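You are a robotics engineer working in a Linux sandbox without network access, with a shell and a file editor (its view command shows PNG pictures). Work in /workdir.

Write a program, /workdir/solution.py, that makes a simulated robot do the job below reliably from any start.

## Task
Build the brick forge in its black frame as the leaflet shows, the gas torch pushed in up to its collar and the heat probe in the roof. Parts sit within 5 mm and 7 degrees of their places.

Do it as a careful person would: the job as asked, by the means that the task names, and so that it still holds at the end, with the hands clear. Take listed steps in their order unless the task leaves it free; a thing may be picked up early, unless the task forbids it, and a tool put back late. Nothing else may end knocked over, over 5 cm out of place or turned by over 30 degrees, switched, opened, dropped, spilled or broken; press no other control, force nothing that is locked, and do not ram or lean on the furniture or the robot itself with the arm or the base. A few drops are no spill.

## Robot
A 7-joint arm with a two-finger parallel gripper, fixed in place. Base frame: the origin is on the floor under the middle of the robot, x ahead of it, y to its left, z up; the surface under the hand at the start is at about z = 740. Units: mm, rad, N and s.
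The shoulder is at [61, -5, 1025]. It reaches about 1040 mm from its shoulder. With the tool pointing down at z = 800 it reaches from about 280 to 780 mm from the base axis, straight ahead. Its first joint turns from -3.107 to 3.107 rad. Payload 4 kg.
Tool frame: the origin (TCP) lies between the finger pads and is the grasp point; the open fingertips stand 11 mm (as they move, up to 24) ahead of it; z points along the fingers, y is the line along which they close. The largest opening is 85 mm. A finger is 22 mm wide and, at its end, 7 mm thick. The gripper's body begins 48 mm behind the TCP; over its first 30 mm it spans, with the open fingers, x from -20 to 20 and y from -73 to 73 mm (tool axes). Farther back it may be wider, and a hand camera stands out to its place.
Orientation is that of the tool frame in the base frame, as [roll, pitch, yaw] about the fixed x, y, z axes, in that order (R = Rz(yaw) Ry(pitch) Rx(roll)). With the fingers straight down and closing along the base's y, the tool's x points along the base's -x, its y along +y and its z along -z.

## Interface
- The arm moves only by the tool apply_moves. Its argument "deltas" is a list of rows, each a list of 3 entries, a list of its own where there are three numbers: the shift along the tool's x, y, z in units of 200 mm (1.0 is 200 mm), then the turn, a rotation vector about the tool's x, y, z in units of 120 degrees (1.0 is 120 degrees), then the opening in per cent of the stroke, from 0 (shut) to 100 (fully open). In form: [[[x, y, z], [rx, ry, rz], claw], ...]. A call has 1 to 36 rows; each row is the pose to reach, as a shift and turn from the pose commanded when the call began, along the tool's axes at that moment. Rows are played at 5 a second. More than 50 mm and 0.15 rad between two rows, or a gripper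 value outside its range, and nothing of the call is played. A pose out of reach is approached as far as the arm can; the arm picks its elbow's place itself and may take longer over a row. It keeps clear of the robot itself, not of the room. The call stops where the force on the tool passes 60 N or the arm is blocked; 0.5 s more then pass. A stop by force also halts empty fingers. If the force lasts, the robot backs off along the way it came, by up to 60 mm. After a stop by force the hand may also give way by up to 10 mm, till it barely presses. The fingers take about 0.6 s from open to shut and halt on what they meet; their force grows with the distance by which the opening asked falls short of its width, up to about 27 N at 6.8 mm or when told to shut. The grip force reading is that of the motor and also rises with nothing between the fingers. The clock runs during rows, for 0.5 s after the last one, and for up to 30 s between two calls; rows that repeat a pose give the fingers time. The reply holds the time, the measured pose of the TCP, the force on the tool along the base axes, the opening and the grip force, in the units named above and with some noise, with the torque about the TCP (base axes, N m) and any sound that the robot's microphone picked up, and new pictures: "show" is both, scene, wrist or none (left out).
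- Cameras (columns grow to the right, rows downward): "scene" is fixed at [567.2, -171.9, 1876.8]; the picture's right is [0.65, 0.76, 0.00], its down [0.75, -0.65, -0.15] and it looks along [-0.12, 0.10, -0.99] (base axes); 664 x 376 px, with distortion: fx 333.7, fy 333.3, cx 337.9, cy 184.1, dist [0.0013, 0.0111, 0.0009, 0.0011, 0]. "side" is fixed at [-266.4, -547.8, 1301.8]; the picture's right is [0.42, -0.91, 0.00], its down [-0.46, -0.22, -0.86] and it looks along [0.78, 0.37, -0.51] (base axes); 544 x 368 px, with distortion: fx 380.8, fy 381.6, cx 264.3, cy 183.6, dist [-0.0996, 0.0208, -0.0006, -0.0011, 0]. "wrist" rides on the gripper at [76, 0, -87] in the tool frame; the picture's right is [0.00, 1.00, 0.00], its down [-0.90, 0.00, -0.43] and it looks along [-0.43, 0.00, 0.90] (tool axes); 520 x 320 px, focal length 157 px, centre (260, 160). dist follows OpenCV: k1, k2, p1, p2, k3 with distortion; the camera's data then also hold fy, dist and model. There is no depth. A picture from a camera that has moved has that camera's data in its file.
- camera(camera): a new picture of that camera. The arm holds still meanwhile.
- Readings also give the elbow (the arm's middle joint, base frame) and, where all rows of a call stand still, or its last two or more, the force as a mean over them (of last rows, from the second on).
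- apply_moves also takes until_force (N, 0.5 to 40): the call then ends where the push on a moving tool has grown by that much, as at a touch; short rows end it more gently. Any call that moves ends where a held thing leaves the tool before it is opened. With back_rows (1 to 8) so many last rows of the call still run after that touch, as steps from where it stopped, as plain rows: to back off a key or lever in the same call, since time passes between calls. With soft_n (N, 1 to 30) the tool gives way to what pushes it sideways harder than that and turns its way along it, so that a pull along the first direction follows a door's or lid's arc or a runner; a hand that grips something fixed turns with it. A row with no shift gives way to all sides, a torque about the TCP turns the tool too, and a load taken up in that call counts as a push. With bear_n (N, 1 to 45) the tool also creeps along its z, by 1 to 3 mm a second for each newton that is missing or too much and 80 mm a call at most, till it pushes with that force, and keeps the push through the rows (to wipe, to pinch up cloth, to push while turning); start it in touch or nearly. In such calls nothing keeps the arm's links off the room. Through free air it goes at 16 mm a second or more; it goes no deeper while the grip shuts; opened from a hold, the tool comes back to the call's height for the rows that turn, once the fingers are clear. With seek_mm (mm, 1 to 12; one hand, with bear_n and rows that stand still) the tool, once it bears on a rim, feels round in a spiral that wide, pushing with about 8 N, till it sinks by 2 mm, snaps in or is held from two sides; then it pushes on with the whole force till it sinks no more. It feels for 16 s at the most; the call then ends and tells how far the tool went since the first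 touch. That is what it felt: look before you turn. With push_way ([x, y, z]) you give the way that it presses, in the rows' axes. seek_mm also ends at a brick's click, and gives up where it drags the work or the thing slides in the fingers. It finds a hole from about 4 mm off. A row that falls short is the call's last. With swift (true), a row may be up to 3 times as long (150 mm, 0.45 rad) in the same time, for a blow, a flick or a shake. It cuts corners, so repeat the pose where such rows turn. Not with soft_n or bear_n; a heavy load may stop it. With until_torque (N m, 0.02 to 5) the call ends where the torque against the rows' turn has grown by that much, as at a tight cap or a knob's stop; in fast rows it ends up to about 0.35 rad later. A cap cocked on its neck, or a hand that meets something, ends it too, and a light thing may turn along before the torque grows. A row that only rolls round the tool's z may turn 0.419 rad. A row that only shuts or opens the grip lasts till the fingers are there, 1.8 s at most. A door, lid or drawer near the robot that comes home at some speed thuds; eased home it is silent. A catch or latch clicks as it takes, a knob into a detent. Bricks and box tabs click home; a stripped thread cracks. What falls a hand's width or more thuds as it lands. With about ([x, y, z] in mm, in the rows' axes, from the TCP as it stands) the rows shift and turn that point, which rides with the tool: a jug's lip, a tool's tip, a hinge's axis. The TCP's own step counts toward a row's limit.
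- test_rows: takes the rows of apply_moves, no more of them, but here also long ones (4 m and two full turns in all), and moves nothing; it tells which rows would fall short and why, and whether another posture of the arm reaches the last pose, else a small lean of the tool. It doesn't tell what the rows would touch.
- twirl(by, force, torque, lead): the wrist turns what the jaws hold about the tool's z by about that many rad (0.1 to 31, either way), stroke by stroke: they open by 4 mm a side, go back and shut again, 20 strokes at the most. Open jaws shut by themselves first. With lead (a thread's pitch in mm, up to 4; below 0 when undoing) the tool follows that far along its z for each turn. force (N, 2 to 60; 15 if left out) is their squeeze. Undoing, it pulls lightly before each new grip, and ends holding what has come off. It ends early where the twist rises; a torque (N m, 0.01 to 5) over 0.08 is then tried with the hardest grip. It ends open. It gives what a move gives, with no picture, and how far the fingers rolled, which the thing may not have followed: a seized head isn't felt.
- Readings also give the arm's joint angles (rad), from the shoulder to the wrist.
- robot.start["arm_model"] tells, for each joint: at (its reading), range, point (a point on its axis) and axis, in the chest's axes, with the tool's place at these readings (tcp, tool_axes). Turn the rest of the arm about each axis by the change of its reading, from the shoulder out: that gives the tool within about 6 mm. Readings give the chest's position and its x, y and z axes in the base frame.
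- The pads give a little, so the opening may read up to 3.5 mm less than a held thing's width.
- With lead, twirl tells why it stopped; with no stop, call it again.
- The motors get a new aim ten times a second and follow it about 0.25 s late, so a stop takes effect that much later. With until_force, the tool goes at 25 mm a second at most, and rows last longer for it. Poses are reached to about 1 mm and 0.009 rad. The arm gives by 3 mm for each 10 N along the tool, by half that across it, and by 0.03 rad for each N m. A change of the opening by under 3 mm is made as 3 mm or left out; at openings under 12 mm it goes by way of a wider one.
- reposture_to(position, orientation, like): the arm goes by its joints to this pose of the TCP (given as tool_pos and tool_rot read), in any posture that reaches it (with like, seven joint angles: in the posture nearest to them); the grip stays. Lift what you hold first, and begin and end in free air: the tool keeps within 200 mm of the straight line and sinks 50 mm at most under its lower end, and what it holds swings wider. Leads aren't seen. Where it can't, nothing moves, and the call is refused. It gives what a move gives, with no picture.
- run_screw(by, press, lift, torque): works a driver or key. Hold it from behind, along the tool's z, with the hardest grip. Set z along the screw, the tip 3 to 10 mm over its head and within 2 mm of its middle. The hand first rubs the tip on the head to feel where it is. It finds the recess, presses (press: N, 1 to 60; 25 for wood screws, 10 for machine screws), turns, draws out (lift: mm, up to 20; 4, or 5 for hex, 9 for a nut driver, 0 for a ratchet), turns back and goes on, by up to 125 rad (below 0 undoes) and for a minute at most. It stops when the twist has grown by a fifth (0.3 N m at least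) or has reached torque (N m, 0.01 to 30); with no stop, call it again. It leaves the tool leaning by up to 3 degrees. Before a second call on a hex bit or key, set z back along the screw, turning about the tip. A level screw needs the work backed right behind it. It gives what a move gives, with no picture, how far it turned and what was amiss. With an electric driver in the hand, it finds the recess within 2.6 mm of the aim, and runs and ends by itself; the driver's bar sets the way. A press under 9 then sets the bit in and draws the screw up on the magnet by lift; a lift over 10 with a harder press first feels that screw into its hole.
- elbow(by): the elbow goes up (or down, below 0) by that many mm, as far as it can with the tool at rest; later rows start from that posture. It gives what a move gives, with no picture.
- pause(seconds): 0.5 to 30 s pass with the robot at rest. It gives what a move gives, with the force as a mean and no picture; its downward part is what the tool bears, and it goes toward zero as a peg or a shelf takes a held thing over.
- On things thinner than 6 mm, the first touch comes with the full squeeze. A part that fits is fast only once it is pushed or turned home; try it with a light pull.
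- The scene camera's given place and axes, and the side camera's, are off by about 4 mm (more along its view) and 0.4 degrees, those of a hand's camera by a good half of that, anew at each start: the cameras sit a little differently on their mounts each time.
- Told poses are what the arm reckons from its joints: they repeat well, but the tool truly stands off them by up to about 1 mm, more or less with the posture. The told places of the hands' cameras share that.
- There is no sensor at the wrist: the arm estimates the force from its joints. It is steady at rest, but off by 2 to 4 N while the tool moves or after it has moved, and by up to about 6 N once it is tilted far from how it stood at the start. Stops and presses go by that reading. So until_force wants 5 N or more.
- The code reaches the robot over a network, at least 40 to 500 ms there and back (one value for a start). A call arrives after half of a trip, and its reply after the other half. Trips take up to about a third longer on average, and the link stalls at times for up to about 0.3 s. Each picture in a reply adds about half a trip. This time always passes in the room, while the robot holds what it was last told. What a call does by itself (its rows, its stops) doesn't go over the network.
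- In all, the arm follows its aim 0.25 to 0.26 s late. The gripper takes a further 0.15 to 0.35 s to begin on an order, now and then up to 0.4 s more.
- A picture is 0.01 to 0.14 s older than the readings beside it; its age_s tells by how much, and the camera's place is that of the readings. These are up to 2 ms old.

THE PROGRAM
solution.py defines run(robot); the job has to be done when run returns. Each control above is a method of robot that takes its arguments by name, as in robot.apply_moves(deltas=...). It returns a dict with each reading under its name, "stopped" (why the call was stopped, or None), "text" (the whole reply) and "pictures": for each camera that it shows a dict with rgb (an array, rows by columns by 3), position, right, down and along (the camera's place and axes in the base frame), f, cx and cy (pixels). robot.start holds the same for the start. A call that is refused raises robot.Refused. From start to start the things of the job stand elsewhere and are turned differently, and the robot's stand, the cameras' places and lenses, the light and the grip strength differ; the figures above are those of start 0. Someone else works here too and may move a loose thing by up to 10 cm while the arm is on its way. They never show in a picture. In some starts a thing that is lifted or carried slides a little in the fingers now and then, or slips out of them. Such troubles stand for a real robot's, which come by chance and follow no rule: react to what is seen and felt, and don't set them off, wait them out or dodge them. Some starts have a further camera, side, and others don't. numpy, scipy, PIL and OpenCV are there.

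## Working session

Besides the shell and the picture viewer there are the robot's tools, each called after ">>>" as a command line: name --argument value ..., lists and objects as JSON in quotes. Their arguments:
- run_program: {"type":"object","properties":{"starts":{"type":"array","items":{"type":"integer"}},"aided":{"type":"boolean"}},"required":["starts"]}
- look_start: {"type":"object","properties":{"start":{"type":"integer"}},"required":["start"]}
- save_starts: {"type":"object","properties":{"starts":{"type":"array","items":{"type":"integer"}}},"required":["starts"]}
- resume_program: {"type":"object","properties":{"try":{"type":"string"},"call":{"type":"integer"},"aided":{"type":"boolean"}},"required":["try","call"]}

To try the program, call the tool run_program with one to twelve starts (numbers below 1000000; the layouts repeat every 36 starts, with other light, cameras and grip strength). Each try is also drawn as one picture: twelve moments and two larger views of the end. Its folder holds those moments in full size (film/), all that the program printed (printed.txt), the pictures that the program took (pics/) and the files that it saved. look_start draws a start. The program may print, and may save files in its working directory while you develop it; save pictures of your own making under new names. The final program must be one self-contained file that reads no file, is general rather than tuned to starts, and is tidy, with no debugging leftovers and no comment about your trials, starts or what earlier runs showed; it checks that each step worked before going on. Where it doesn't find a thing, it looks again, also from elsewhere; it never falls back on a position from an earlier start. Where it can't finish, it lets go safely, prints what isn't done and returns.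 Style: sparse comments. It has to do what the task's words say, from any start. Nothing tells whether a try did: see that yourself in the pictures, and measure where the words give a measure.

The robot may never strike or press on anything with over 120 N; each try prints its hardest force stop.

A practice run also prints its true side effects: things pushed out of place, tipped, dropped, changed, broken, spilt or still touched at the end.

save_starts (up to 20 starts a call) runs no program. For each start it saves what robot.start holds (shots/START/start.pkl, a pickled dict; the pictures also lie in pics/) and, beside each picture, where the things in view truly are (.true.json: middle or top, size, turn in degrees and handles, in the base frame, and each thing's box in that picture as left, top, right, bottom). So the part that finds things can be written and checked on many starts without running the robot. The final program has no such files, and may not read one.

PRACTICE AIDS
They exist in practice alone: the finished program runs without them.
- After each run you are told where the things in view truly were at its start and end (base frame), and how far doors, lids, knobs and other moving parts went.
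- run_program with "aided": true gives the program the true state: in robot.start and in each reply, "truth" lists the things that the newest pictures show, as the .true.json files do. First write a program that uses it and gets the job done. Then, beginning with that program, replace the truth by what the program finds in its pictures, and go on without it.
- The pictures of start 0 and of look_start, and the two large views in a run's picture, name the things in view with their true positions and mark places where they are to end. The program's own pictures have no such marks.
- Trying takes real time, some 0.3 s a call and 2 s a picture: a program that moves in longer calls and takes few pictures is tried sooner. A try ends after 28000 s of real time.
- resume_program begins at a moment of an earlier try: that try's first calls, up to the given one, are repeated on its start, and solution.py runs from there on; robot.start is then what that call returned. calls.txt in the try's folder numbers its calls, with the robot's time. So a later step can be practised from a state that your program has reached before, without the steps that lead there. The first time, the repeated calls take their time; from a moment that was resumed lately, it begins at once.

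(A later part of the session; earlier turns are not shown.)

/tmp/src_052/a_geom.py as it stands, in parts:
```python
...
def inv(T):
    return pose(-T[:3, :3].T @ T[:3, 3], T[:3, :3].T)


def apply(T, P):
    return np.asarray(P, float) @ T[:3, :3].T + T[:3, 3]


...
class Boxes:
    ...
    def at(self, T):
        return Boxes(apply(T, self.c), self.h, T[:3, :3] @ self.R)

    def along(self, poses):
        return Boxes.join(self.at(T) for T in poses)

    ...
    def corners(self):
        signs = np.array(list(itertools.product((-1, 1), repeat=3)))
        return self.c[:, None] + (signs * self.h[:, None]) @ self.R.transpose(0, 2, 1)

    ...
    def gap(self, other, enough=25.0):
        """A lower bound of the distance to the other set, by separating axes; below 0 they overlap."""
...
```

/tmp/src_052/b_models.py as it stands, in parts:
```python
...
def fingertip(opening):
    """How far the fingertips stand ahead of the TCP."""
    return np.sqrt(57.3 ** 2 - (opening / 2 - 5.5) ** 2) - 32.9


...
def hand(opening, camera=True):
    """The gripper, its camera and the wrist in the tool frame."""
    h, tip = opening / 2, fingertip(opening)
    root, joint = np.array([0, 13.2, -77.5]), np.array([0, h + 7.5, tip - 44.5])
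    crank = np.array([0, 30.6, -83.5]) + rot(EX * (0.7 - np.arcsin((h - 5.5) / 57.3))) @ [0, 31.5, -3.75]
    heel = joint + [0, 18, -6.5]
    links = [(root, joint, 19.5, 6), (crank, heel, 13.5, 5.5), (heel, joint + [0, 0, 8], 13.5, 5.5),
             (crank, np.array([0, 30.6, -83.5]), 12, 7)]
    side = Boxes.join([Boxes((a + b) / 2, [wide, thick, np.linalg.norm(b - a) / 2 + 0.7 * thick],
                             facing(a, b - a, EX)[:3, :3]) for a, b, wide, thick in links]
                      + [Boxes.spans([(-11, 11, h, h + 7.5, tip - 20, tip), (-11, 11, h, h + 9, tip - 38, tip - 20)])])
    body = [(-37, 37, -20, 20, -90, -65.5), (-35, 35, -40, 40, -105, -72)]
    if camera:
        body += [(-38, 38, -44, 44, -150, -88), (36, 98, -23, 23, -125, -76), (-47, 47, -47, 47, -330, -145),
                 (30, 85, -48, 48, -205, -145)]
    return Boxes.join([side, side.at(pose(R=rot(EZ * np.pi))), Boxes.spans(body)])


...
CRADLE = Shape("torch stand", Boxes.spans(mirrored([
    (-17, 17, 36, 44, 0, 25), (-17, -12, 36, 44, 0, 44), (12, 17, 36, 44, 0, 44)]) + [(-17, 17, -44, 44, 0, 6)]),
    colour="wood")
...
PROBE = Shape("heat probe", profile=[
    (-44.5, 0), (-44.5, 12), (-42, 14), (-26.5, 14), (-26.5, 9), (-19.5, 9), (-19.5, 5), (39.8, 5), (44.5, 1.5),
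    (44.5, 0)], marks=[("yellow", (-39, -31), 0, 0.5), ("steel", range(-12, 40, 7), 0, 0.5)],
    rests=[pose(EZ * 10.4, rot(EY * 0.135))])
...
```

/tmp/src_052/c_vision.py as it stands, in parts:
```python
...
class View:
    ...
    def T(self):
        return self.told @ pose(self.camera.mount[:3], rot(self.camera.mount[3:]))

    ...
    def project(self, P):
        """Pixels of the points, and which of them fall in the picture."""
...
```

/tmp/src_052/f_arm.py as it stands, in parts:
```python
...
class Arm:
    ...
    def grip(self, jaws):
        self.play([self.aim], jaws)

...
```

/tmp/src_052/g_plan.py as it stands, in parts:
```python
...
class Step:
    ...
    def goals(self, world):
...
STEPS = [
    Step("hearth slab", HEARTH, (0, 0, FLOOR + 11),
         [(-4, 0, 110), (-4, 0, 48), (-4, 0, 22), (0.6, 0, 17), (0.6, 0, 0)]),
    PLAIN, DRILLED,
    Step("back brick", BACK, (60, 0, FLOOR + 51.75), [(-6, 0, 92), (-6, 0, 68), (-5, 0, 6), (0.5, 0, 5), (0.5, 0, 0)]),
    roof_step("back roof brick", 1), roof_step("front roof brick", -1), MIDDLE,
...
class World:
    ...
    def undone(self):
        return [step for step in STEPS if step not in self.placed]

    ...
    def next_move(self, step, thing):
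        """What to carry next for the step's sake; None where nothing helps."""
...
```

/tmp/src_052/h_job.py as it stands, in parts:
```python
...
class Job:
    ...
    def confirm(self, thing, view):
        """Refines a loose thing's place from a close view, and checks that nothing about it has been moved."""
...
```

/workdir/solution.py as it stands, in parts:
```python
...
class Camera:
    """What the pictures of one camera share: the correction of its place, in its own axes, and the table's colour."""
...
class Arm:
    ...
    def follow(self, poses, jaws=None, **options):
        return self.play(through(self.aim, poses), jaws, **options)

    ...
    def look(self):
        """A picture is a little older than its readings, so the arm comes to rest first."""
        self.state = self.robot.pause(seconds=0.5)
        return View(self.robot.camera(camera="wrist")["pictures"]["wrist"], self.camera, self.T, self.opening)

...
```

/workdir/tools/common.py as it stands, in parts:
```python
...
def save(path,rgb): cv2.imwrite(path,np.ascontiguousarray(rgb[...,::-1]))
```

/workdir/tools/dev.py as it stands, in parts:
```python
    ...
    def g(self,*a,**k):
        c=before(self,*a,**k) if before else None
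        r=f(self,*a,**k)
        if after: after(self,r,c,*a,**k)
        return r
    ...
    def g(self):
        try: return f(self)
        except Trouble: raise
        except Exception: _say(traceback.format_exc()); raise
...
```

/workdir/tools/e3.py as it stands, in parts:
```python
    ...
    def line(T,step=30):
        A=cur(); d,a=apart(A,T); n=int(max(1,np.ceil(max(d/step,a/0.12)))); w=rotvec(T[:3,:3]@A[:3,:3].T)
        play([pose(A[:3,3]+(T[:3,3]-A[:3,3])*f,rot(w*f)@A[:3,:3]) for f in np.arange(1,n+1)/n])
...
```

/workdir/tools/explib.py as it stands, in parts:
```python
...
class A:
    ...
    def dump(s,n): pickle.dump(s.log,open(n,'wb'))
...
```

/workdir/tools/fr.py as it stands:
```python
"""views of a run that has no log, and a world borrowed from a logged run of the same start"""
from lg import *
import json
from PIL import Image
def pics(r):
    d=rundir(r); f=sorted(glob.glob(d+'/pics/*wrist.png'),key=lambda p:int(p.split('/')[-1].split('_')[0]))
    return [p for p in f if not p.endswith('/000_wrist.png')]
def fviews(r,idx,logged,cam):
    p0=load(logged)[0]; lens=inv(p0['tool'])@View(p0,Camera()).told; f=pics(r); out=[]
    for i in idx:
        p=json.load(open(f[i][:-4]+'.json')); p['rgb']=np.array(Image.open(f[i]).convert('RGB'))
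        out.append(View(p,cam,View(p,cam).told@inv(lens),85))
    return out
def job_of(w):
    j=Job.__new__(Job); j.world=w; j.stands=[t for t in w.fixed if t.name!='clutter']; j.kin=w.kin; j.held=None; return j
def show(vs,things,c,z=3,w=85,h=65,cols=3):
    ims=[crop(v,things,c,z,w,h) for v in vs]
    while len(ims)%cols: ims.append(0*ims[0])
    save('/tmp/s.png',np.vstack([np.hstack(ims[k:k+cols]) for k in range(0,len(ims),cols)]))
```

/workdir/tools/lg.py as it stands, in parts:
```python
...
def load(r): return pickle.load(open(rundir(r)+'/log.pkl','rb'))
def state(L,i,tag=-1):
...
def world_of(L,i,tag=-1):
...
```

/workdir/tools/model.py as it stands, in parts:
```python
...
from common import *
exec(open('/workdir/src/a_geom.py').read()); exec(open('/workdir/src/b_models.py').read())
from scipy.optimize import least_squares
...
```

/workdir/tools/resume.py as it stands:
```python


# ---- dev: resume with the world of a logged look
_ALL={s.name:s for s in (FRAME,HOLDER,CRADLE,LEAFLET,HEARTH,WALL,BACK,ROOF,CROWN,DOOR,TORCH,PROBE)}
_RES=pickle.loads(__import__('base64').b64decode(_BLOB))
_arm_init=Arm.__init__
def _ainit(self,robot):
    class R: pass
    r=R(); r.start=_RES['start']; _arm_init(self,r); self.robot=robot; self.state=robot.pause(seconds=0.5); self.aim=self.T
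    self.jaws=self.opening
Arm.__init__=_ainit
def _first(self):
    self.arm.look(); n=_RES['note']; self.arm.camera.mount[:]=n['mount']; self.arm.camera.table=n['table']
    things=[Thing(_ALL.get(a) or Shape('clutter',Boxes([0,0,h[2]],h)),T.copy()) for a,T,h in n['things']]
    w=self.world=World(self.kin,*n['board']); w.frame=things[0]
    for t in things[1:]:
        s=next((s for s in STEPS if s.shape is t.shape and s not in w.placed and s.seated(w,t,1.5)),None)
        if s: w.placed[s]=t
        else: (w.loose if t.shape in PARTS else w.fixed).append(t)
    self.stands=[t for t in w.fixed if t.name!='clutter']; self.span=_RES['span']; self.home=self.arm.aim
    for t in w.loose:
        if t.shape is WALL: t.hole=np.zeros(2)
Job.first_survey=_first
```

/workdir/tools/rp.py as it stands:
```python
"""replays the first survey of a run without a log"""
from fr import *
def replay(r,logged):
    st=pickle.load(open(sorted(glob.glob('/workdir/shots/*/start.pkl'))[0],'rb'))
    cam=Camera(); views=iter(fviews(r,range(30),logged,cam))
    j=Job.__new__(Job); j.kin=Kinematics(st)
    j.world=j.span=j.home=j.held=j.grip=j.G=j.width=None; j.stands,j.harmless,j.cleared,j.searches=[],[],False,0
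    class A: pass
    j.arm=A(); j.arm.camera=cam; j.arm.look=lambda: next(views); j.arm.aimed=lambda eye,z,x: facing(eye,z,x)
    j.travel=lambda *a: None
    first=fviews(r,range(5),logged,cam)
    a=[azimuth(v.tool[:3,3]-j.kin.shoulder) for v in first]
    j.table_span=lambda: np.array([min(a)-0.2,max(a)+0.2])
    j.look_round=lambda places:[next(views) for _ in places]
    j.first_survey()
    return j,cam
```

View /tmp/s.png

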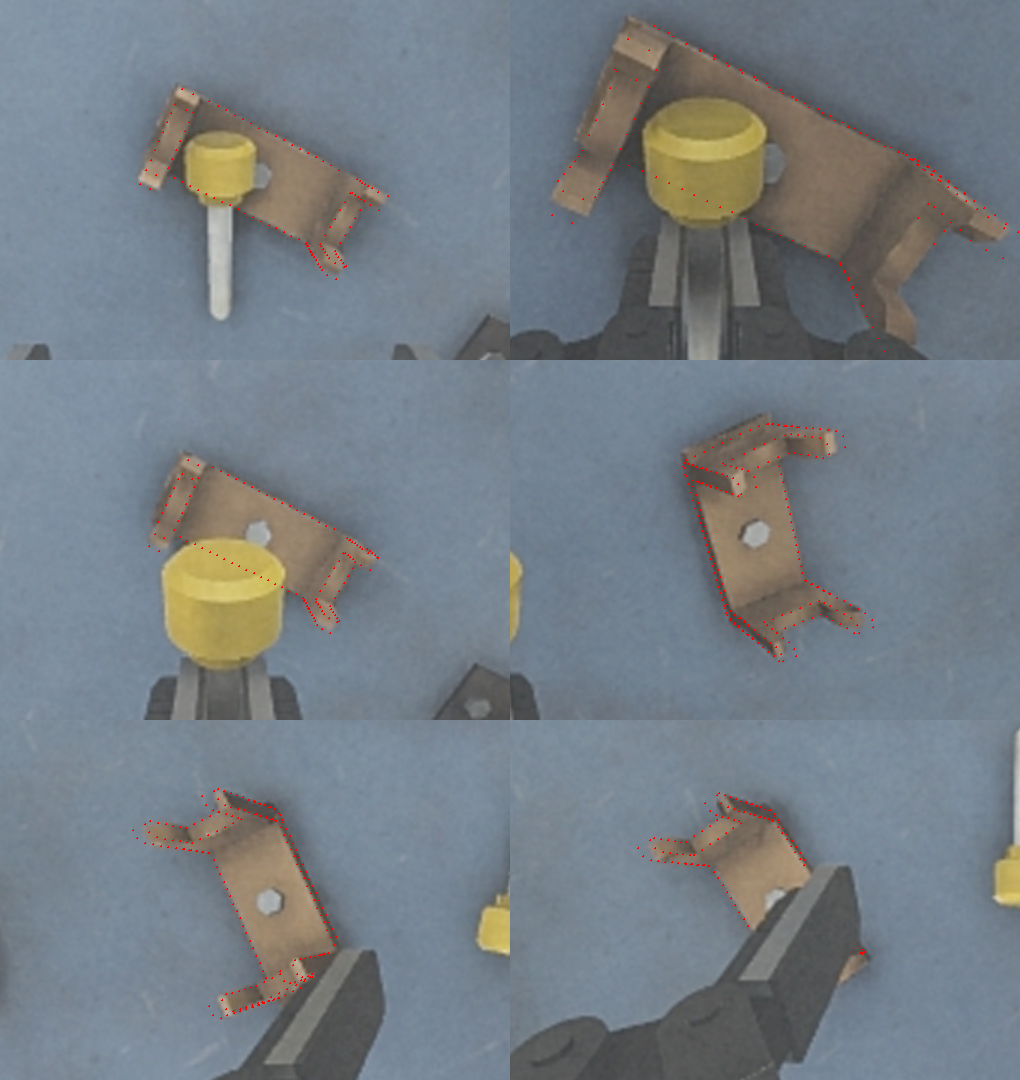

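```bash
cd /workdir/tools; cat > /tmp/t.py <<'EOF'
from rp import *
j,cam=replay('053_start14410','051_start3610')
w=j.world
pickle.dump([(t.name,t.T) for t in w.things],open('/tmp/w.pkl','wb'))
probe=[t for t in w.loose if t.shape is PROBE][0]; cr=[t for t in w.fixed if t.shape is CRADLE][0]
for s in STEPS[:8]:
    t=[t for t in w.loose if t.shape is s.shape][0]; w.loose.remove(t); t.T=s.goals(w)[0]; w.placed[s]=t
v=fviews('053_start14410',[58],'051_start3610',cam)[0]
j.harmless=[]
j.confirm(probe,v); print(probe.at,probe.T[:3,0])
for k in range(7):
    m=w.next_move(STEPS[8],probe); g=m.grip
    print(m.step and m.step.name,'G',np.round(g.G[:3,3],1),'z',np.round(g.T[:3,2],2),'y',np.round(g.T[:3,1],2),'T',np.round(g.T[:3,3],1),'w',g.width,g.opening,
      'gap',round(hand(g.opening).along([g.T,*g.approach]).gap(cr.boxes),1),'lowest',round(hand(g.opening).at(g.T).corners()[...,2].min(),1),round(hand(g.width).at(g.T).corners()[...,2].min(),1))
    w.failed.append(g.T)
EOF
python3 - < /tmp/t.py; cat mkres.py; cat dev.py | head -80
```

```text
[ 462.44365152 -210.13209817  754.64246846] [ 0.95298659  0.2040823  -0.22397986]
heat probe G [-48.2  -0.   12.4] z [ 0.53  0.11 -0.84] y [ 0.21 -0.98  0.  ] T [ 419.2 -219.4  777.5] w 28 36 gap 3.4 lowest 752.2 751.6
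heat probe G [-48.2  -0.   12.4] z [ 0.53  0.11 -0.84] y [ 0.21 -0.98  0.  ] T [ 419.2 -219.4  777.5] w 28 36 gap 3.4 lowest 752.2 751.6
None G [-37.3  -0.   14.7] z [-0.1  -0.02 -0.99] y [ 0.21 -0.98  0.  ] T [ 430.1 -217.1  777.3] w 28 36 gap 3.4 lowest 753.2 752.5
None G [-37.3  -0.   14.7] z [-0.1  -0.02 -0.99] y [-0.21  0.98  0.  ] T [ 430.1 -217.1  777.3] w 28 36 gap 3.4 lowest 753.2 752.5
None G [-33.4   0.   17.6] z [-0.33 -0.07 -0.94] y [ 0.21 -0.98  0.  ] T [ 434.5 -216.1  779.3] w 28 36 gap 3.7 lowest 753.9 753.2
None G [-33.4   0.   17.6] z [-0.33 -0.07 -0.94] y [-0.21  0.98  0.  ] T [ 434.5 -216.1  779.3] w 28 36 gap 3.7 lowest 753.9 753.2
None G [-41.9  -0.   16.6] z [ 0.14  0.03 -0.99] y [-0.21  0.98  0.  ] T [ 426.1 -217.9  780.2] w 28 36 gap 3.4 lowest 755.8 755.1
"""mkres.py run look [extra code]: builds a solution.py that resumes with that look's world"""
from lg import *
import base64,subprocess
r,i=sys.argv[1],int(sys.argv[2]); L=load(r); v,things,n=state(L,i)
s=rundir(r).split('start')[-1]; st=pickle.load(open(f'/workdir/shots/{s}/start.pkl','rb'))
class R: start=st
j=Job(R); span=j.table_span()
st=dict(st,pictures={'wrist':st['pictures']['wrist']})
subprocess.run(['/workdir/build.sh'])
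open('/workdir/solution.py','a').write('\n_BLOB=%r\n'%base64.b64encode(pickle.dumps(dict(start=st,note=n,span=span)))+open('/workdir/tools/resume.py').read()+'\n'+(sys.argv[3] if len(sys.argv)>3 else ''))
cams=[l.split()[0] for l in open(rundir(r)+'/calls.txt') if 'camera' in l]; print('call',cams[i])


# ---- dev logging
import pickle, time, traceback
ELBOW=False; _OFFS=[]; _LOG=[]; _LINES=[]; _t0=time.time(); _job=[None]; _truth=[None]; _w=[0]
def _say(*a):
    _LINES.append(' '.join(str(x) for x in a))
    open('dev.txt','w').write('\n'.join(_LINES)+'\n')
def _r(v,n=1): return str(np.round(np.asarray(v,float),n).tolist()).replace(' ','')
def _wrap(cls,name,after=None,before=None):
    f=getattr(cls,name)
    def g(self,*a,**k):
        c=before(self,*a,**k) if before else None
        r=f(self,*a,**k)
        if after: after(self,r,c,*a,**k)
        return r
    setattr(cls,name,g)
def _look(self):
    self.state=self.robot.pause(seconds=0.5)
    r=self.robot.camera(camera='wrist'); p=r['pictures']['wrist']; _truth[0]=r.get('truth')
    v=View(p,self.camera,self.T,self.opening); v.index=len(_LOG)
    _LOG.append(dict(p,tool=self.T,opening=self.opening,truth=r.get('truth'),notes=[]))
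    return v
Arm.look=_look
def _note(view,tag):
    j=_job[0]; w=j.world
    _LOG[view.index]['notes'].append(dict(tag=tag,mount=j.arm.camera.mount.copy(),table=j.arm.camera.table.copy(),things=[(t.name,t.T.copy(),t.shape.boxes.h[0]) for t in w.things],held=j.held and w.things.index(j.held),G=j.G,width=j.width,board=(w.table,w.half)))
def _vs(thing):
    tr=_truth[0]
    if isinstance(tr,dict): tr=tr.get('things')
    if not tr: return ''
    c=[t for t in tr if thing.name in t['name']]
    if not c: return ''
    t=min(c,key=lambda t:np.linalg.norm(thing.at-t['centre']))
    return 'vs truth '+_r(thing.at-t['centre'])+f" tilt {t.get('tilt')}"
def _play(self,r,c,poses,jaws=None,**o):
    s=self.state; D=inv(poses[-1])@self.T
    q=self.kin.joints(self.T); dq=0 if q is None else np.abs(q-s['joint angles']).max()
    lat=0 if q is None else (s['elbow']-self.kin.shoulder)@heading(q[0]+np.pi/2)
    _OFFS.append(f"t{s['time_s']:.0f} play {len(poses)} {'held' if _job[0].held else ''} {list(o.values()) or ''} off {_r(self.T[:3,3]-poses[-1][:3,3])} {_r(1000*rotvec(D[:3,:3]),0)} at {_r(self.T[:3,3],0)} q6 {s['joint angles'][5]:.2f} {'' if r else 'SHORT'}")
    if ELBOW and len(poses)>3: _say(f"   t{s['time_s']:.0f} rows {len(poses)} lat {lat:.0f} dq {dq:.2f} off {_r(self.T[:3,3]-poses[-1][:3,3])}")
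    if s['stopped'] or not r or (jaws==0 and _job[0].held is None and abs(s['opening']-_w[0])>1.5) or abs(np.array(s['ft_force'])).max()>6: _say(f"   t{s['time_s']:.0f} play {len(poses)} jaws {self.jaws:.0f}/{s['opening']:.1f} {list(o.values()) or ''} off {_r(self.T[:3,3]-poses[-1][:3,3])} {_r(1000*rotvec(D[:3,:3]),0)} F {_r(s['ft_force'],0)}",(s['stopped'] or '')[:60],[l for l in s['text'].split('\n') if 'sound' in l.lower() or 'heard' in l.lower()] or '')
_wrap(Arm,'play',_play)
def _held(self,r,c,view,*a):
    D=inv(c)@self.G; _note(view,'held'); t=self.held
    _say(f'  #{view.index} held {t.name} shift {_r(D[:3,3])} turn {_r(1000*rotvec(D[:3,:3]),0)} support {support(t,[view],self.world.things):.2f}',_vs(t),'in frame',_r(apply(inv(self.world.frame.T),t.at)))
_wrap(Job,'see_held',_held,lambda self,view,*a:(_note(view,'pre-held'),self.G.copy())[1])
_wrap(Job,'see_forge',lambda self,r,c,view:(_note(view,'forge'),_say(f'  #{view.index} forge {_r((inv(c)@self.world.frame.T)[:3,3],2)} {1000*rotvec((inv(c)@self.world.frame.T)[:3,:3])[2]:.1f}')),lambda self,view:self.world.frame.T.copy())
_wrap(Job,'confirm',lambda self,r,c,t,view:(_note(view,'confirm'),_say(f'  #{view.index} confirm {t.name} {_r(t.at)} moved {_r(t.at-c[:3,3])} support {support(t,[view],self.world.things):.2f} colour {agreement(t,[view],self.world.things):.2f}',_vs(t))),lambda self,t,view:(_note(view,'pre-confirm'),t.T.copy())[1])
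def _stays(thing,views,scene,f=stays):
    r=f(thing,views,scene)
    if not r: _say('  NOT STAYING',thing.name,_r(thing.at,0),f'{support(thing,views,scene):.2f} {agreement(thing,views,scene):.2f}')
    return r
stays=_stays
_wrap(Finder,'anywhere',lambda self,r,c,shape:_say('  ANYWHERE',shape.name,*[(_r(t.at,0),_r(t.T[2,:3],2),round(support(t,self.views,self.known),2),_vs(t)) for t in r]))
_wrap(Job,'check_placed',lambda self,r,c,views:([_note(v,'placed') for v in views],_say('PLACED',*[f'{support(t,views,self.world.things):.2f}' for t in self.world.placed.values()])))
def _stock(self,r,c,views):
    for v in views: _note(v,'stock')
    _say('STOCK',r,len(self.world.loose),[t.name[:5] for t in self.world.fixed],'holes',*[_r([t.hole[0]/max(t.hole[1],.01),t.hole[1]],2) for t in self.world.loose if t.shape is WALL],'crown',*[_r([hole_signs(t,a,6,views,self.world.things) for a in (0,2)],2) for t in self.world.loose if t.shape is CROWN])
_wrap(Job,'take_stock',_stock)
_wrap(Job,'take',None,lambda self,t,g,s:_w.__setitem__(0,g.width))
_wrap(Job,'measure_frame',lambda self,r,c,views:([_note(v,'frame') for v in r],_say('FRAME',_r(self.world.frame.at),_r(np.degrees(azimuth(self.world.frame.T[:3,0])),2),'moved',_r(self.world.frame.at-c),'mount',_r(self.arm.camera.mount*[1,1,1,1000,1000,1000]))),lambda self,views:self.world.frame.at.copy())
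_wrap(Job,'carry_out',None,lambda self,m:_say('PUSH',m.thing.name,_r(m.down[-1][:3,3]),_r(m.end[:3,3]),_r(m.end[:3,2],2)) if isinstance(m,Push) else _say(f"MOVE {m[0].name} -> {m[2].name if m[2] else 'aside'} cost {m[1].cost:.1f} width {m[1].width} open {m[1].opening} G {_r(m[1].G[:3,3],0)} z {_r(m[1].T[:3,2],2)} real {time.time()-_t0:.0f}"))
def _err(self,r,c,world,thing):
    if np.abs(r).max()>40: return
    if _job[0].held is None: _note(type('V',(),dict(index=len(_LOG)-1)),'accept')
    _say(f'  #{len(_LOG)-1} ERROR {self.name} mean {_r(r.mean(0))} max {_r(np.abs(r).max(0))}',_vs(thing))
_wrap(Step,'error',_err)
_init=Trouble.__init__
def _tr(self,*a): _say('TROUBLE',*a); Exception.__init__(self,*a)
Trouble.__init__=_tr
def _setup(self,r,c,robot):
    _job[0]=self; f=robot.elbow
    def elbow(by):
        a=self.arm.T; r=f(by=by); self.arm.state=r; q=self.kin.joints(self.arm.T)
        _OFFS.append(f"t{r['time_s']:.0f} ELBOW {by:.0f} off {_r(self.arm.T[:3,3]-self.arm.aim[:3,3])}")
        if ELBOW: _say(f"   t{r['time_s']:.0f} ELBOW by {by:.0f} lat {(r['elbow']-self.kin.shoulder)@heading(q[0]+np.pi/2):.0f} moved {_r(self.arm.T[:3,3]-a[:3,3])}",r['stopped'] or '',r['text'][:100].replace('\n',' '))
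        return r
    robot.elbow=elbow
_wrap(Job,'__init__',_setup)
```

```bash
cd /workdir/tools; cat >> /tmp/t.py <<'EOF'
w.failed=[]; out=[]
for k in range(5):
    m=w.next_move(STEPS[8],probe); g=m.grip; w.failed.append(g.T)
    if k in (0,2,4): out.append((g.T.tolist(),[a.tolist() for a in g.approach],g.opening))
open('/workdir/solution.py','w').write(open('/tmp/final_052.py').read()+'''
def run(robot):
    arm=Arm.__new__(Arm); arm.robot=robot; arm.state=robot.start; arm.aim=arm.T; arm.rests=0; arm.jaws=85.; arm.camera=Camera()
    for T,app,o in %r:
        T=np.array(T); app=[np.array(a) for a in app]
        arm.follow([app[-1]],o)
        ok=arm.follow(app[-2::-1]+[T],until_force=8)
        print(ok,np.round(arm.T[:3,3]-T[:3,3],1),arm.state['ft_force'],arm.state['wrist_torque'],arm.state['opening'],arm.state['stopped'])
        arm.look()
        robot.camera(camera='scene')
        arm.follow([app[-1]])
'''%(out,))
EOF
python3 - < /tmp/t.py >/dev/null; tail -12 ../solution.py | cut -c1-150
```

```text
    print("not done: " + ", ".join(undone) if undone else "the forge is built")

def run(robot):
    arm=Arm.__new__(Arm); arm.robot=robot; arm.state=robot.start; arm.aim=arm.T; arm.rests=0; arm.jaws=85.; arm.camera=Camera()
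    for T,app,o in [([[0.8210632665789299, 0.2094024300515945, 0.5310421212702662, 419.1781125379963], [0.17583089387915668, -0.9778295466432209, 0.11
        T=np.array(T); app=[np.array(a) for a in app]
        arm.follow([app[-1]],o)
        ok=arm.follow(app[-2::-1]+[T],until_force=8)
        print(ok,np.round(arm.T[:3,3]-T[:3,3],1),arm.state['ft_force'],arm.state['wrist_torque'],arm.state['opening'],arm.state['stopped'])
        arm.look()
        robot.camera(camera='scene')
        arm.follow([app[-1]])
```

>>> resume_program --try "053_start14410" --call 247

```text
start 14410: the program ran to its end; ended at 493 s after 18 calls; force stops 0; side effects: none; picture: runs/054_start14410/film.png
truly, at the start (base frame, mm): hearth slab middle [405.0, 267.0, 751.0], turned 98.0 degrees; plain wall brick middle [595.0, 257.0, 778.0], turned -57.0 degrees; drilled wall brick middle [524.0, 388.0, 778.0], turned 78.0 degrees; back brick middle [628.0, 155.0, 770.0], turned 4.0 degrees; roof brick middle [359.0, 499.0, 756.0], turned -56.0 degrees; door brick middle [287.0, 114.0, 781.0], turned -163.0 degrees; roof brick middle [350.0, -344.0, 756.0], turned 31.0 degrees; door brick middle [284.0, -175.0, 781.0], turned -144.0 degrees; drilled roof brick middle [537.0, -317.0, 766.0], turned 111.0 degrees; gas torch middle [392.0, -31.0, 759.0], turned 135.0 degrees; heat probe middle [464.0, -210.0, 754.0], turned -80.0 degrees
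truly, at the end (base frame, mm): hearth slab middle [475.0, 110.0, 765.0], turned -90.0 degrees; plain wall brick middle [475.0, 156.0, 798.0], turned -90.0 degrees; drilled wall brick middle [475.0, 67.0, 798.0], turned 90.0 degrees; back brick middle [536.0, 111.0, 806.0], turned 90.0 degrees; roof brick middle [528.0, 110.0, 852.0], turned 90.0 degrees; door brick middle [287.0, 114.0, 781.0], turned -163.0 degrees; roof brick middle [422.0, 111.0, 852.0], turned 90.0 degrees; door brick middle [284.0, -175.0, 781.0], turned -144.0 degrees; drilled roof brick middle [475.0, 111.0, 862.0], turned -90.0 degrees; gas torch middle [475.0, -10.0, 798.0], turned -90.0 degrees; heat probe middle [464.0, -210.0, 754.0], turned -80.0 degrees; work gloves middle [785.0, -352.0, 753.0], turned -81.0 degrees; leaflet middle [792.0, 26.0, 873.0], turned -87.0 degrees
False [-9.9 -1.9 16.1] [0.0, -0.9, 3.2] [-0.07, 0.29, 0.21] 35.7 stopped in row 8: the force on the tool changed by as much as was asked; the commanded pose now lies on the row's line, as far along as the tool got
False [ 3.2  0.7 15.8] [-0.8, 1.8, -1.8] [-0.16, -0.28, -0.09] 35.1 stopped in row 7: the force on the tool changed by as much as was asked; the commanded pose now lies on the row's line, as far along as the tool got
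False [ 3.3  0.5 10.4] [2.7, 2.9, -2.5] [-0.49, 0.26, 0.09] 35.7 stopped in row 7: the force on the tool changed by as much as was asked; the commanded pose now lies on the row's line, as far along as the tool got
```

```bash
cd /workdir; cp /tmp/final_052.py solution.py; cd runs/054_start14410; ls pics; python3 - <<'EOF'
import glob,cv2,numpy as np
f=sorted(glob.glob('pics/*wrist.png'),key=lambda p:int(p.split('/')[-1].split('_')[0]))[-3:]
ims=[np.uint8(255*(cv2.resize(cv2.imread(p)[60:260,140:380],None,fx=2.5,fy=2.5,interpolation=cv2.INTER_CUBIC)/255)**0.7) for p in f]
cv2.imwrite('/tmp/s.png',np.hstack(ims))
EOF
```

```text
286_wrist.json
286_wrist.png
290_wrist.json
290_wrist.png
291_scene.json
291_scene.png
296_wrist.json
296_wrist.png
297_scene.json
297_scene.png
302_wrist.json
302_wrist.png
303_scene.json
303_scene.png
```

View /tmp/s.png

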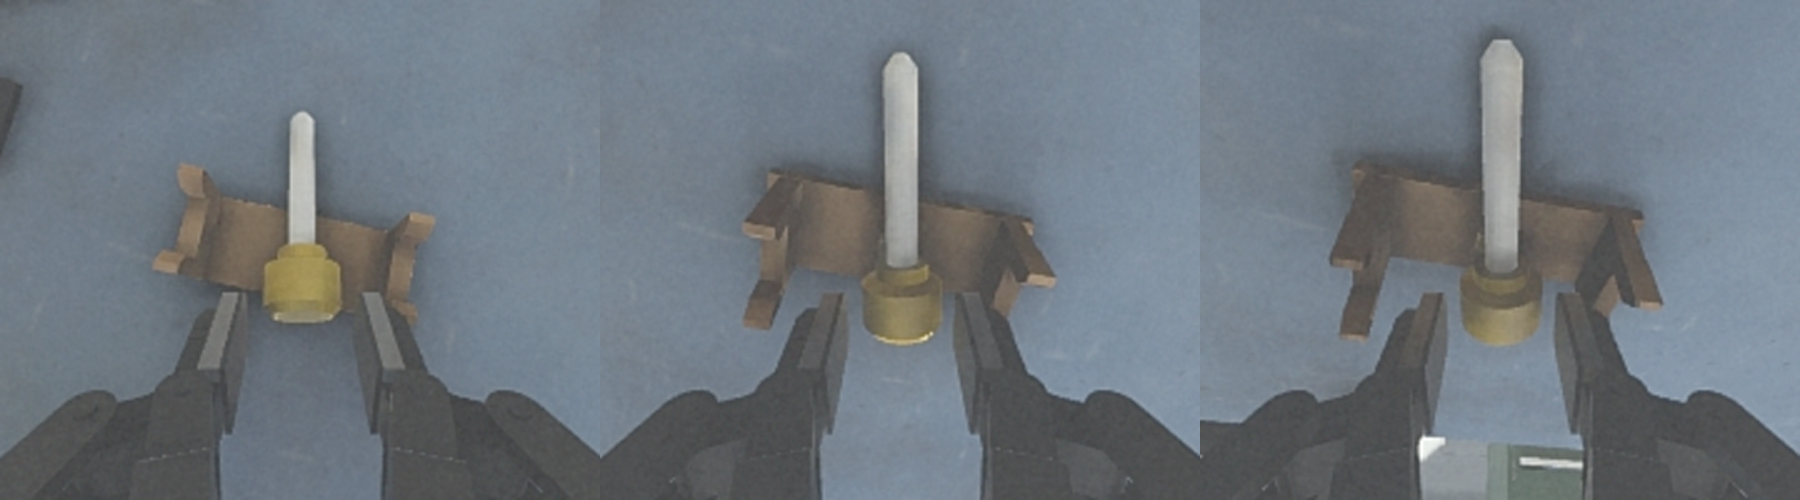

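```bash
cd /workdir/tools; cat > /tmp/t2.py <<'EOF'
from rp import *
T,mount,table=pickle.load(open('/tmp/cr.pkl','rb')); cam=Camera(); cam.mount[:]=mount; cam.table=table
vs=fviews('054_start14410',[1,2],'051_start3610',cam)+fviews('053_start14410',[115,114],'051_start3610',cam)
ims=[]
for v,o in zip(vs,(35.7,35.1,85,10)):
    z=7; im=cv2.resize(np.uint8(255*(v.rgb/255)**0.55),None,fx=z,fy=z,interpolation=cv2.INTER_CUBIC)
    B=hand(round(o),False).at(v.tool)
    for c in B.corners():
        if (apply(inv(v.T),c)[:,2]>5).all():
            uv=np.int32((v.project(c)[0]+.5)*z)
            for a in range(8):
                for b in (1,2,4):
                    if a&b==0: cv2.line(im,tuple(map(int,uv[a])),tuple(map(int,uv[a|b])),(255,0,0),1)
    x=int(v.project(apply(v.tool,[0,o/2,10]))[0][0])
    ims.append(im[165*z:245*z,(x-20)*z:(x+80)*z])
save('/tmp/s.png',np.vstack([np.hstack(ims[:2]),np.hstack(ims[2:])]))
EOF
python3 - < /tmp/t2.py
```

```text
(no output)
```

View /tmp/s.png

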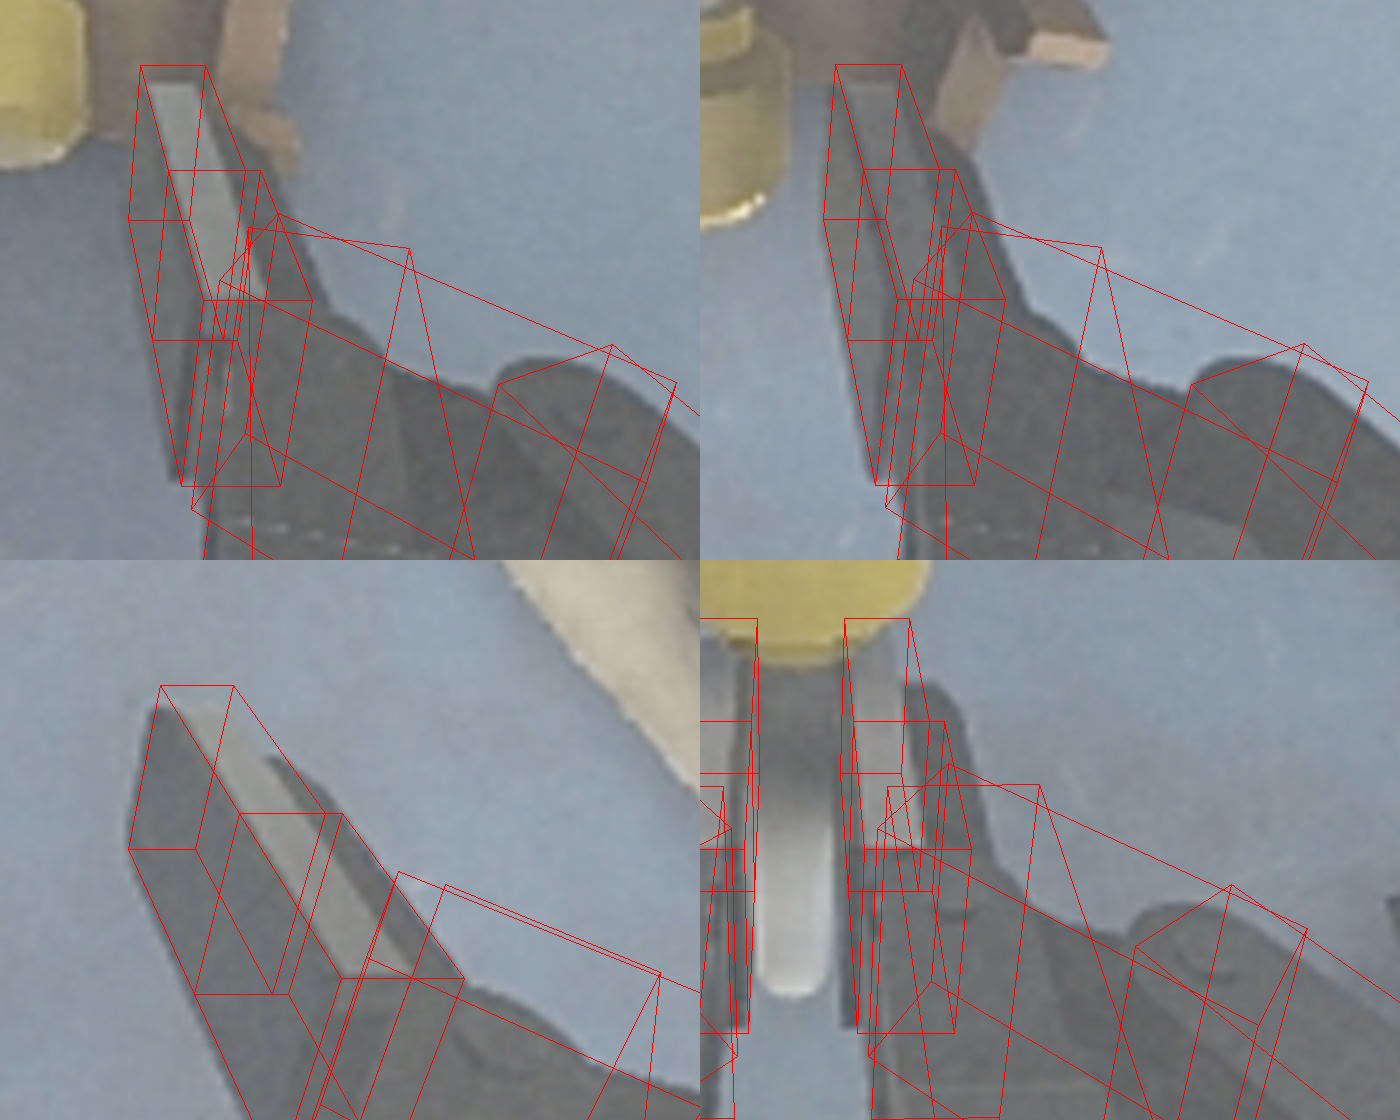

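```bash
cd /workdir/tools; cat > /tmp/t2.py <<'EOF'
from rp import *
from scipy.optimize import least_squares
T,mount,table=pickle.load(open('/tmp/cr.pkl','rb')); cam=Camera(); cam.mount[:]=mount; cam.table=table
vs=fviews('054_start14410',[1,2],'051_start3610',cam)+fviews('053_start14410',[115,114],'051_start3610',cam)
O=(35.7,35.1,85,10)
def tri(pts):
    def f(p):
        r=[]
        for v,o,q in zip(vs,O,pts):
            if q is None: continue
            x=int(v.project(apply(v.tool,[0,o/2,10]))[0][0])
            uv=(v.project(apply(v.tool,[p[0],o/2+p[1],fingertip(o)-p[2]]))[0]+.5)*7-[(x-20)*7,165*7]
            r+=list(uv-q)
        return r
    s=least_squares(f,[8,8,10]); print(np.round(s.x,1),np.round(s.fun))
tri([(268,152),(272,152),(308,218),(262,152)])
tri([(235,130),(235,130),(268,197),(205,123)])
tri([(330,312),(330,312),(475,423),(300,312)])
tri([(195,82),(197,82),(222,142),None])
tri([(268,298),(270,298),(415,418),(222,288)])
tri([(215,298),(215,298),(350,418),(165,288)])
EOF
python3 - < /tmp/t2.py; cat reg.py | head -60; cat cp.py | head -40
```

```text
[ 3.8 13.8  6.8] [-1.  1. -7.  0.  1.  5.  7. -6.]
[8.7 8.1 9.5] [-10.  -1. -13.  -1.   6.   3.  17.  -1.]
[ 7.3 12.1 35.6] [ 3.  2. -1.  1. -2.  6.  0. -9.]
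[ 8.4  7.  -0.5] [ 2. -0. -2. -1. -0.  1.]
[11.4  5.3 38.2] [-1.  1. -7.  0.  2. -0.  6. -1.]
[11.3  0.7 38.1] [-4.  1. -8.  0.  3. -1.  8. -1.]
from fr import *
import time,re,multiprocessing as mp
def stocks(L):
    """groups of view indices that one take_stock used"""
    g={}
    for i,p in enumerate(L):
        for k,n in enumerate(p['notes']):
            if n['tag']=='stock': g.setdefault(id(n['things'][0][0]) and pickle.dumps([t[1] for t in n['things']]),[]).append((i,k))
    return list(g.values())
def cases(r):
    L=load(r); out=[]
    for grp in stocks(L):
        if grp[0][0]<3: continue
        i,k=grp[-1]; w,v,held,n=world_of(L,i,k)
        odd=[t for t in w.loose if not t.shape.is_round and not (abs(t.T[2,:3]).max()>0.999 and t.boxes.corners()[...,2].min()<TABLE+2)]
        V=[View(L[a],v.camera,L[a]['tool'],L[a]['opening']) for a,_ in grp]
        tr=[t for a,_ in grp for t in (L[a]['truth'] or [])]
        stands=[t for t in w.fixed if t.name!='clutter']
        for t in odd:
            known=w.forge+stands+[o for o in w.loose if o is not t]
            f=Finder(V,w.table,w.half,known); t0=time.time(); got=f.tumbled(t.shape)
            c=min((x['centre'] for x in tr if t.name in x['name']),key=lambda c:np.linalg.norm(t.at-c))
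            out.append(f"{r[-12:]} #{i} {t.name[:12]:12} old {merit(t,V,known):.2f} {np.linalg.norm(t.at-c):4.1f} new "+(f"{merit(got[0],V,known):.2f} {np.linalg.norm(got[0].at-c):4.1f}" if got else 'none')+f" {time.time()-t0:.0f}s")
        if NEG:
            shape=[WALL,DOOR,ROOF,BACK,HEARTH,CROWN][i%6]
            f=Finder(V,w.table,w.half,w.forge+stands+w.loose); box=[]
            bo=f.best_of; f.best_of=lambda th:(box.extend(th),bo(th))[1]
            known=list(f.known); got=f.tumbled(shape)
            ok=[t for t in box if Finder.room_for(type('F',(),dict(known=known,T=f.T,half=f.half)),t)]
            out.append(f"NEG {r[-12:]} #{i} {shape.name[:6]} {max([merit(t,V,known) for t in ok],default=0):.2f} {got[0].at.round() if got else ''}")
    return out
NEG=1
runs=[d for p in sys.argv[1:] for d in sorted(glob.glob(f'/workdir/runs/{p}*'))]
with mp.get_context('fork').Pool(2) as P:
    res=[l for o in P.imap(cases,runs) for l in o]
open('/tmp/reg.txt','w').write('\n'.join(res))
print('\n'.join(l for l in res if not l.startswith('NEG')))
neg=sorted((l for l in res if l.startswith('NEG')),key=lambda l:-float(re.search(r' (-?\d\.\d\d)',l).group(1)))
print(len(neg)); print('\n'.join(neg[:8]))
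from fr import *
import time,io,contextlib,multiprocessing as mp
def groups(L,tag):
    g={}
    for i,p in enumerate(L):
        for k,n in enumerate(p['notes']):
            if n['tag']==tag: g.setdefault(pickle.dumps([t[1] for t in n['things']]),[]).append((i,k))
    return list(g.values())
def cases(r):
    L=load(r); out=[]
    for grp in groups(L,'placed'):
        i,k=grp[-1]; kk=[a for a,n in enumerate(L[i]['notes']) if n['tag']=='stock']
        w,v,held,n=world_of(L,i,kk[0] if kk else k)
        V=[View(L[a],v.camera,L[a]['tool'],L[a]['opening']) for a,_ in grp]
        t0=time.time(); s=io.StringIO(); before={a:t.at.copy() for a,t in w.placed.items()}
        with contextlib.redirect_stdout(s): job_of(w).check_placed(V)
        mv=max([np.linalg.norm(t.at-before[a]) for a,t in w.placed.items()],default=0)
        out.append((r[-12:],i,len(V),round(time.time()-t0),round(mv,1),s.getvalue()))
    return out
runs=[d for p in sys.argv[1:] for d in sorted(glob.glob(f'/workdir/runs/{p}*'))]
with mp.get_context('fork').Pool(2) as P:
    res=[l for o in P.imap(cases,runs) for l in o]
print(len(res),'time max',max(r[3] for r in res),'mean',np.mean([r[3] for r in res]))
for r in res:
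    if r[5] or r[4]>1.5: print(r)
```

```bash
cd /workdir; python3 - <<'EOF'
p='src/b_models.py'; s=open(p).read()
for a,b in [('(-11, 11, h, h + 7.5, tip - 20, tip), (-11, 11, h, h + 9, tip - 38, tip - 20)','(-11, 11, h, h + 7.5, tip - 38, tip), (-8, 8, h, h + 12, tip - 38, tip - 11)'),
 ('(-17, 17, 36, 44, 0, 25), (-17, -12, 36, 44, 0, 44), (12, 17, 36, 44, 0, 44)]) + [(-17, 17, -44, 44, 0, 6)]','(-18, 18, 35, 43, 0, 25), (-18, -12, 35, 43, 0, 43), (12, 18, 35, 43, 0, 43)]) + [(-18, 18, -43, 43, 0, 5)]')]:
    assert s.count(a)==1,a
    s=s.replace(a,b)
open(p,'w').write(s)
EOF
./build.sh final; cd tools; cat lib.py | head; cat > pl.py <<'EOF'
"""plans the next move at each logged confirm"""
from fr import *
import time,multiprocessing as mp
def cases(r):
    L=load(r); out={}
    for i,p in enumerate(L):
        if not any(n['tag']=='confirm' for n in p['notes']): continue
        w,v,held,n=world_of(L,i,'confirm')
        if not w.undone: continue
        step=w.undone[0]; parts=[t for t in w.loose if t.shape is step.shape]
        if not parts: continue
        part=min(parts,key=lambda t:np.linalg.norm(t.at-v.tool[:3,3]))
        t0=time.time(); m=w.next_move(step,part)
        if m is None: s='NONE'
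        elif isinstance(m,Push): s='PUSH '+m.thing.name
        else: s=f"{m.thing.name[:6]}->{m.step.name if m.step else 'aside'} o{m.grip.opening} G{np.round(m.grip.G[:3,3]).astype(int).tolist()} c{m.grip.cost:.1f}"
        out[r[-13:],i]=(s,time.time()-t0)
    return out
runs=[d for p in sys.argv[2:] for d in sorted(glob.glob(f'/workdir/runs/{p}*')) if glob.glob(d+'/log.pkl')]
res={}
with mp.get_context('fork').Pool(2) as P:
    for o in P.imap(cases,runs): res.update(o)
pickle.dump(res,open(sys.argv[1],'wb')); print(len(res))
EOF
time python3 - /tmp/pl_new.pkl 051 < pl.py
```

```text
import sys,glob; sys.path.insert(0,'/workdir/tools')
from common import *
for _f in sorted(glob.glob('/workdir/src/[a-y]_*.py')): exec(compile(open(_f).read(),_f,'exec'))
175
real	2m52.047s
user	5m4.556s
sys	0m1.284s
```

```bash
cd /workdir/tools; cp ../src/b_models.py /tmp/b_new.py; cp /tmp/src_052/b_models.py ../src/b_models.py; python3 - /tmp/pl_old.pkl 051 < pl.py; cp /tmp/b_new.py ../src/b_models.py; python3 - <<'EOF'
import pickle
a=pickle.load(open('/tmp/pl_old.pkl','rb')); b=pickle.load(open('/tmp/pl_new.pkl','rb'))
n=0
for k in a:
    if a[k][0]!=b[k][0]: n+=1; print(k,a[k][0],'|',b[k][0],round(a[k][1]),round(b[k][1]))
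print(n,len(a),sum(v[1] for v in a.values()),sum(v[1] for v in b.values()))
EOF
```

```text
175
('051_start3601', 37) roof b->front roof brick o66 G[0, -1, 17] c0.6 | roof b->front roof brick o60 G[0, -1, 17] c0.6 1 1
('051_start3601', 47) roof b->front roof brick o66 G[0, -1, 17] c0.6 | roof b->front roof brick o60 G[0, -1, 17] c0.6 1 1
('051_start3601', 68) gas to->aside o47 G[23, 0, 11] c0.1 | gas to->aside o47 G[10, 0, 11] c0.4 8 8
('051_start3601', 78) heat p->aside o40 G[-36, 0, 15] c0.0 | heat p->aside o36 G[-37, 0, 15] c0.0 3 3
('051_start3608', 50) gas to->gas torch o47 G[28, 0, 15] c0.4 | gas to->gas torch o39 G[28, 0, 15] c0.4 3 3
('051_start3610', 68) heat p->aside o36 G[-38, 0, 20] c0.7 | heat p->aside o28 G[-9, 0, 20] c3.1 5 4
('051_start7222', 97) door b->right door o66 G[7, 0, 43] c1.0 | door b->right door o66 G[-7, 0, 43] c1.0 3 3
7 175 304.15806221961975 305.7638943195343
```

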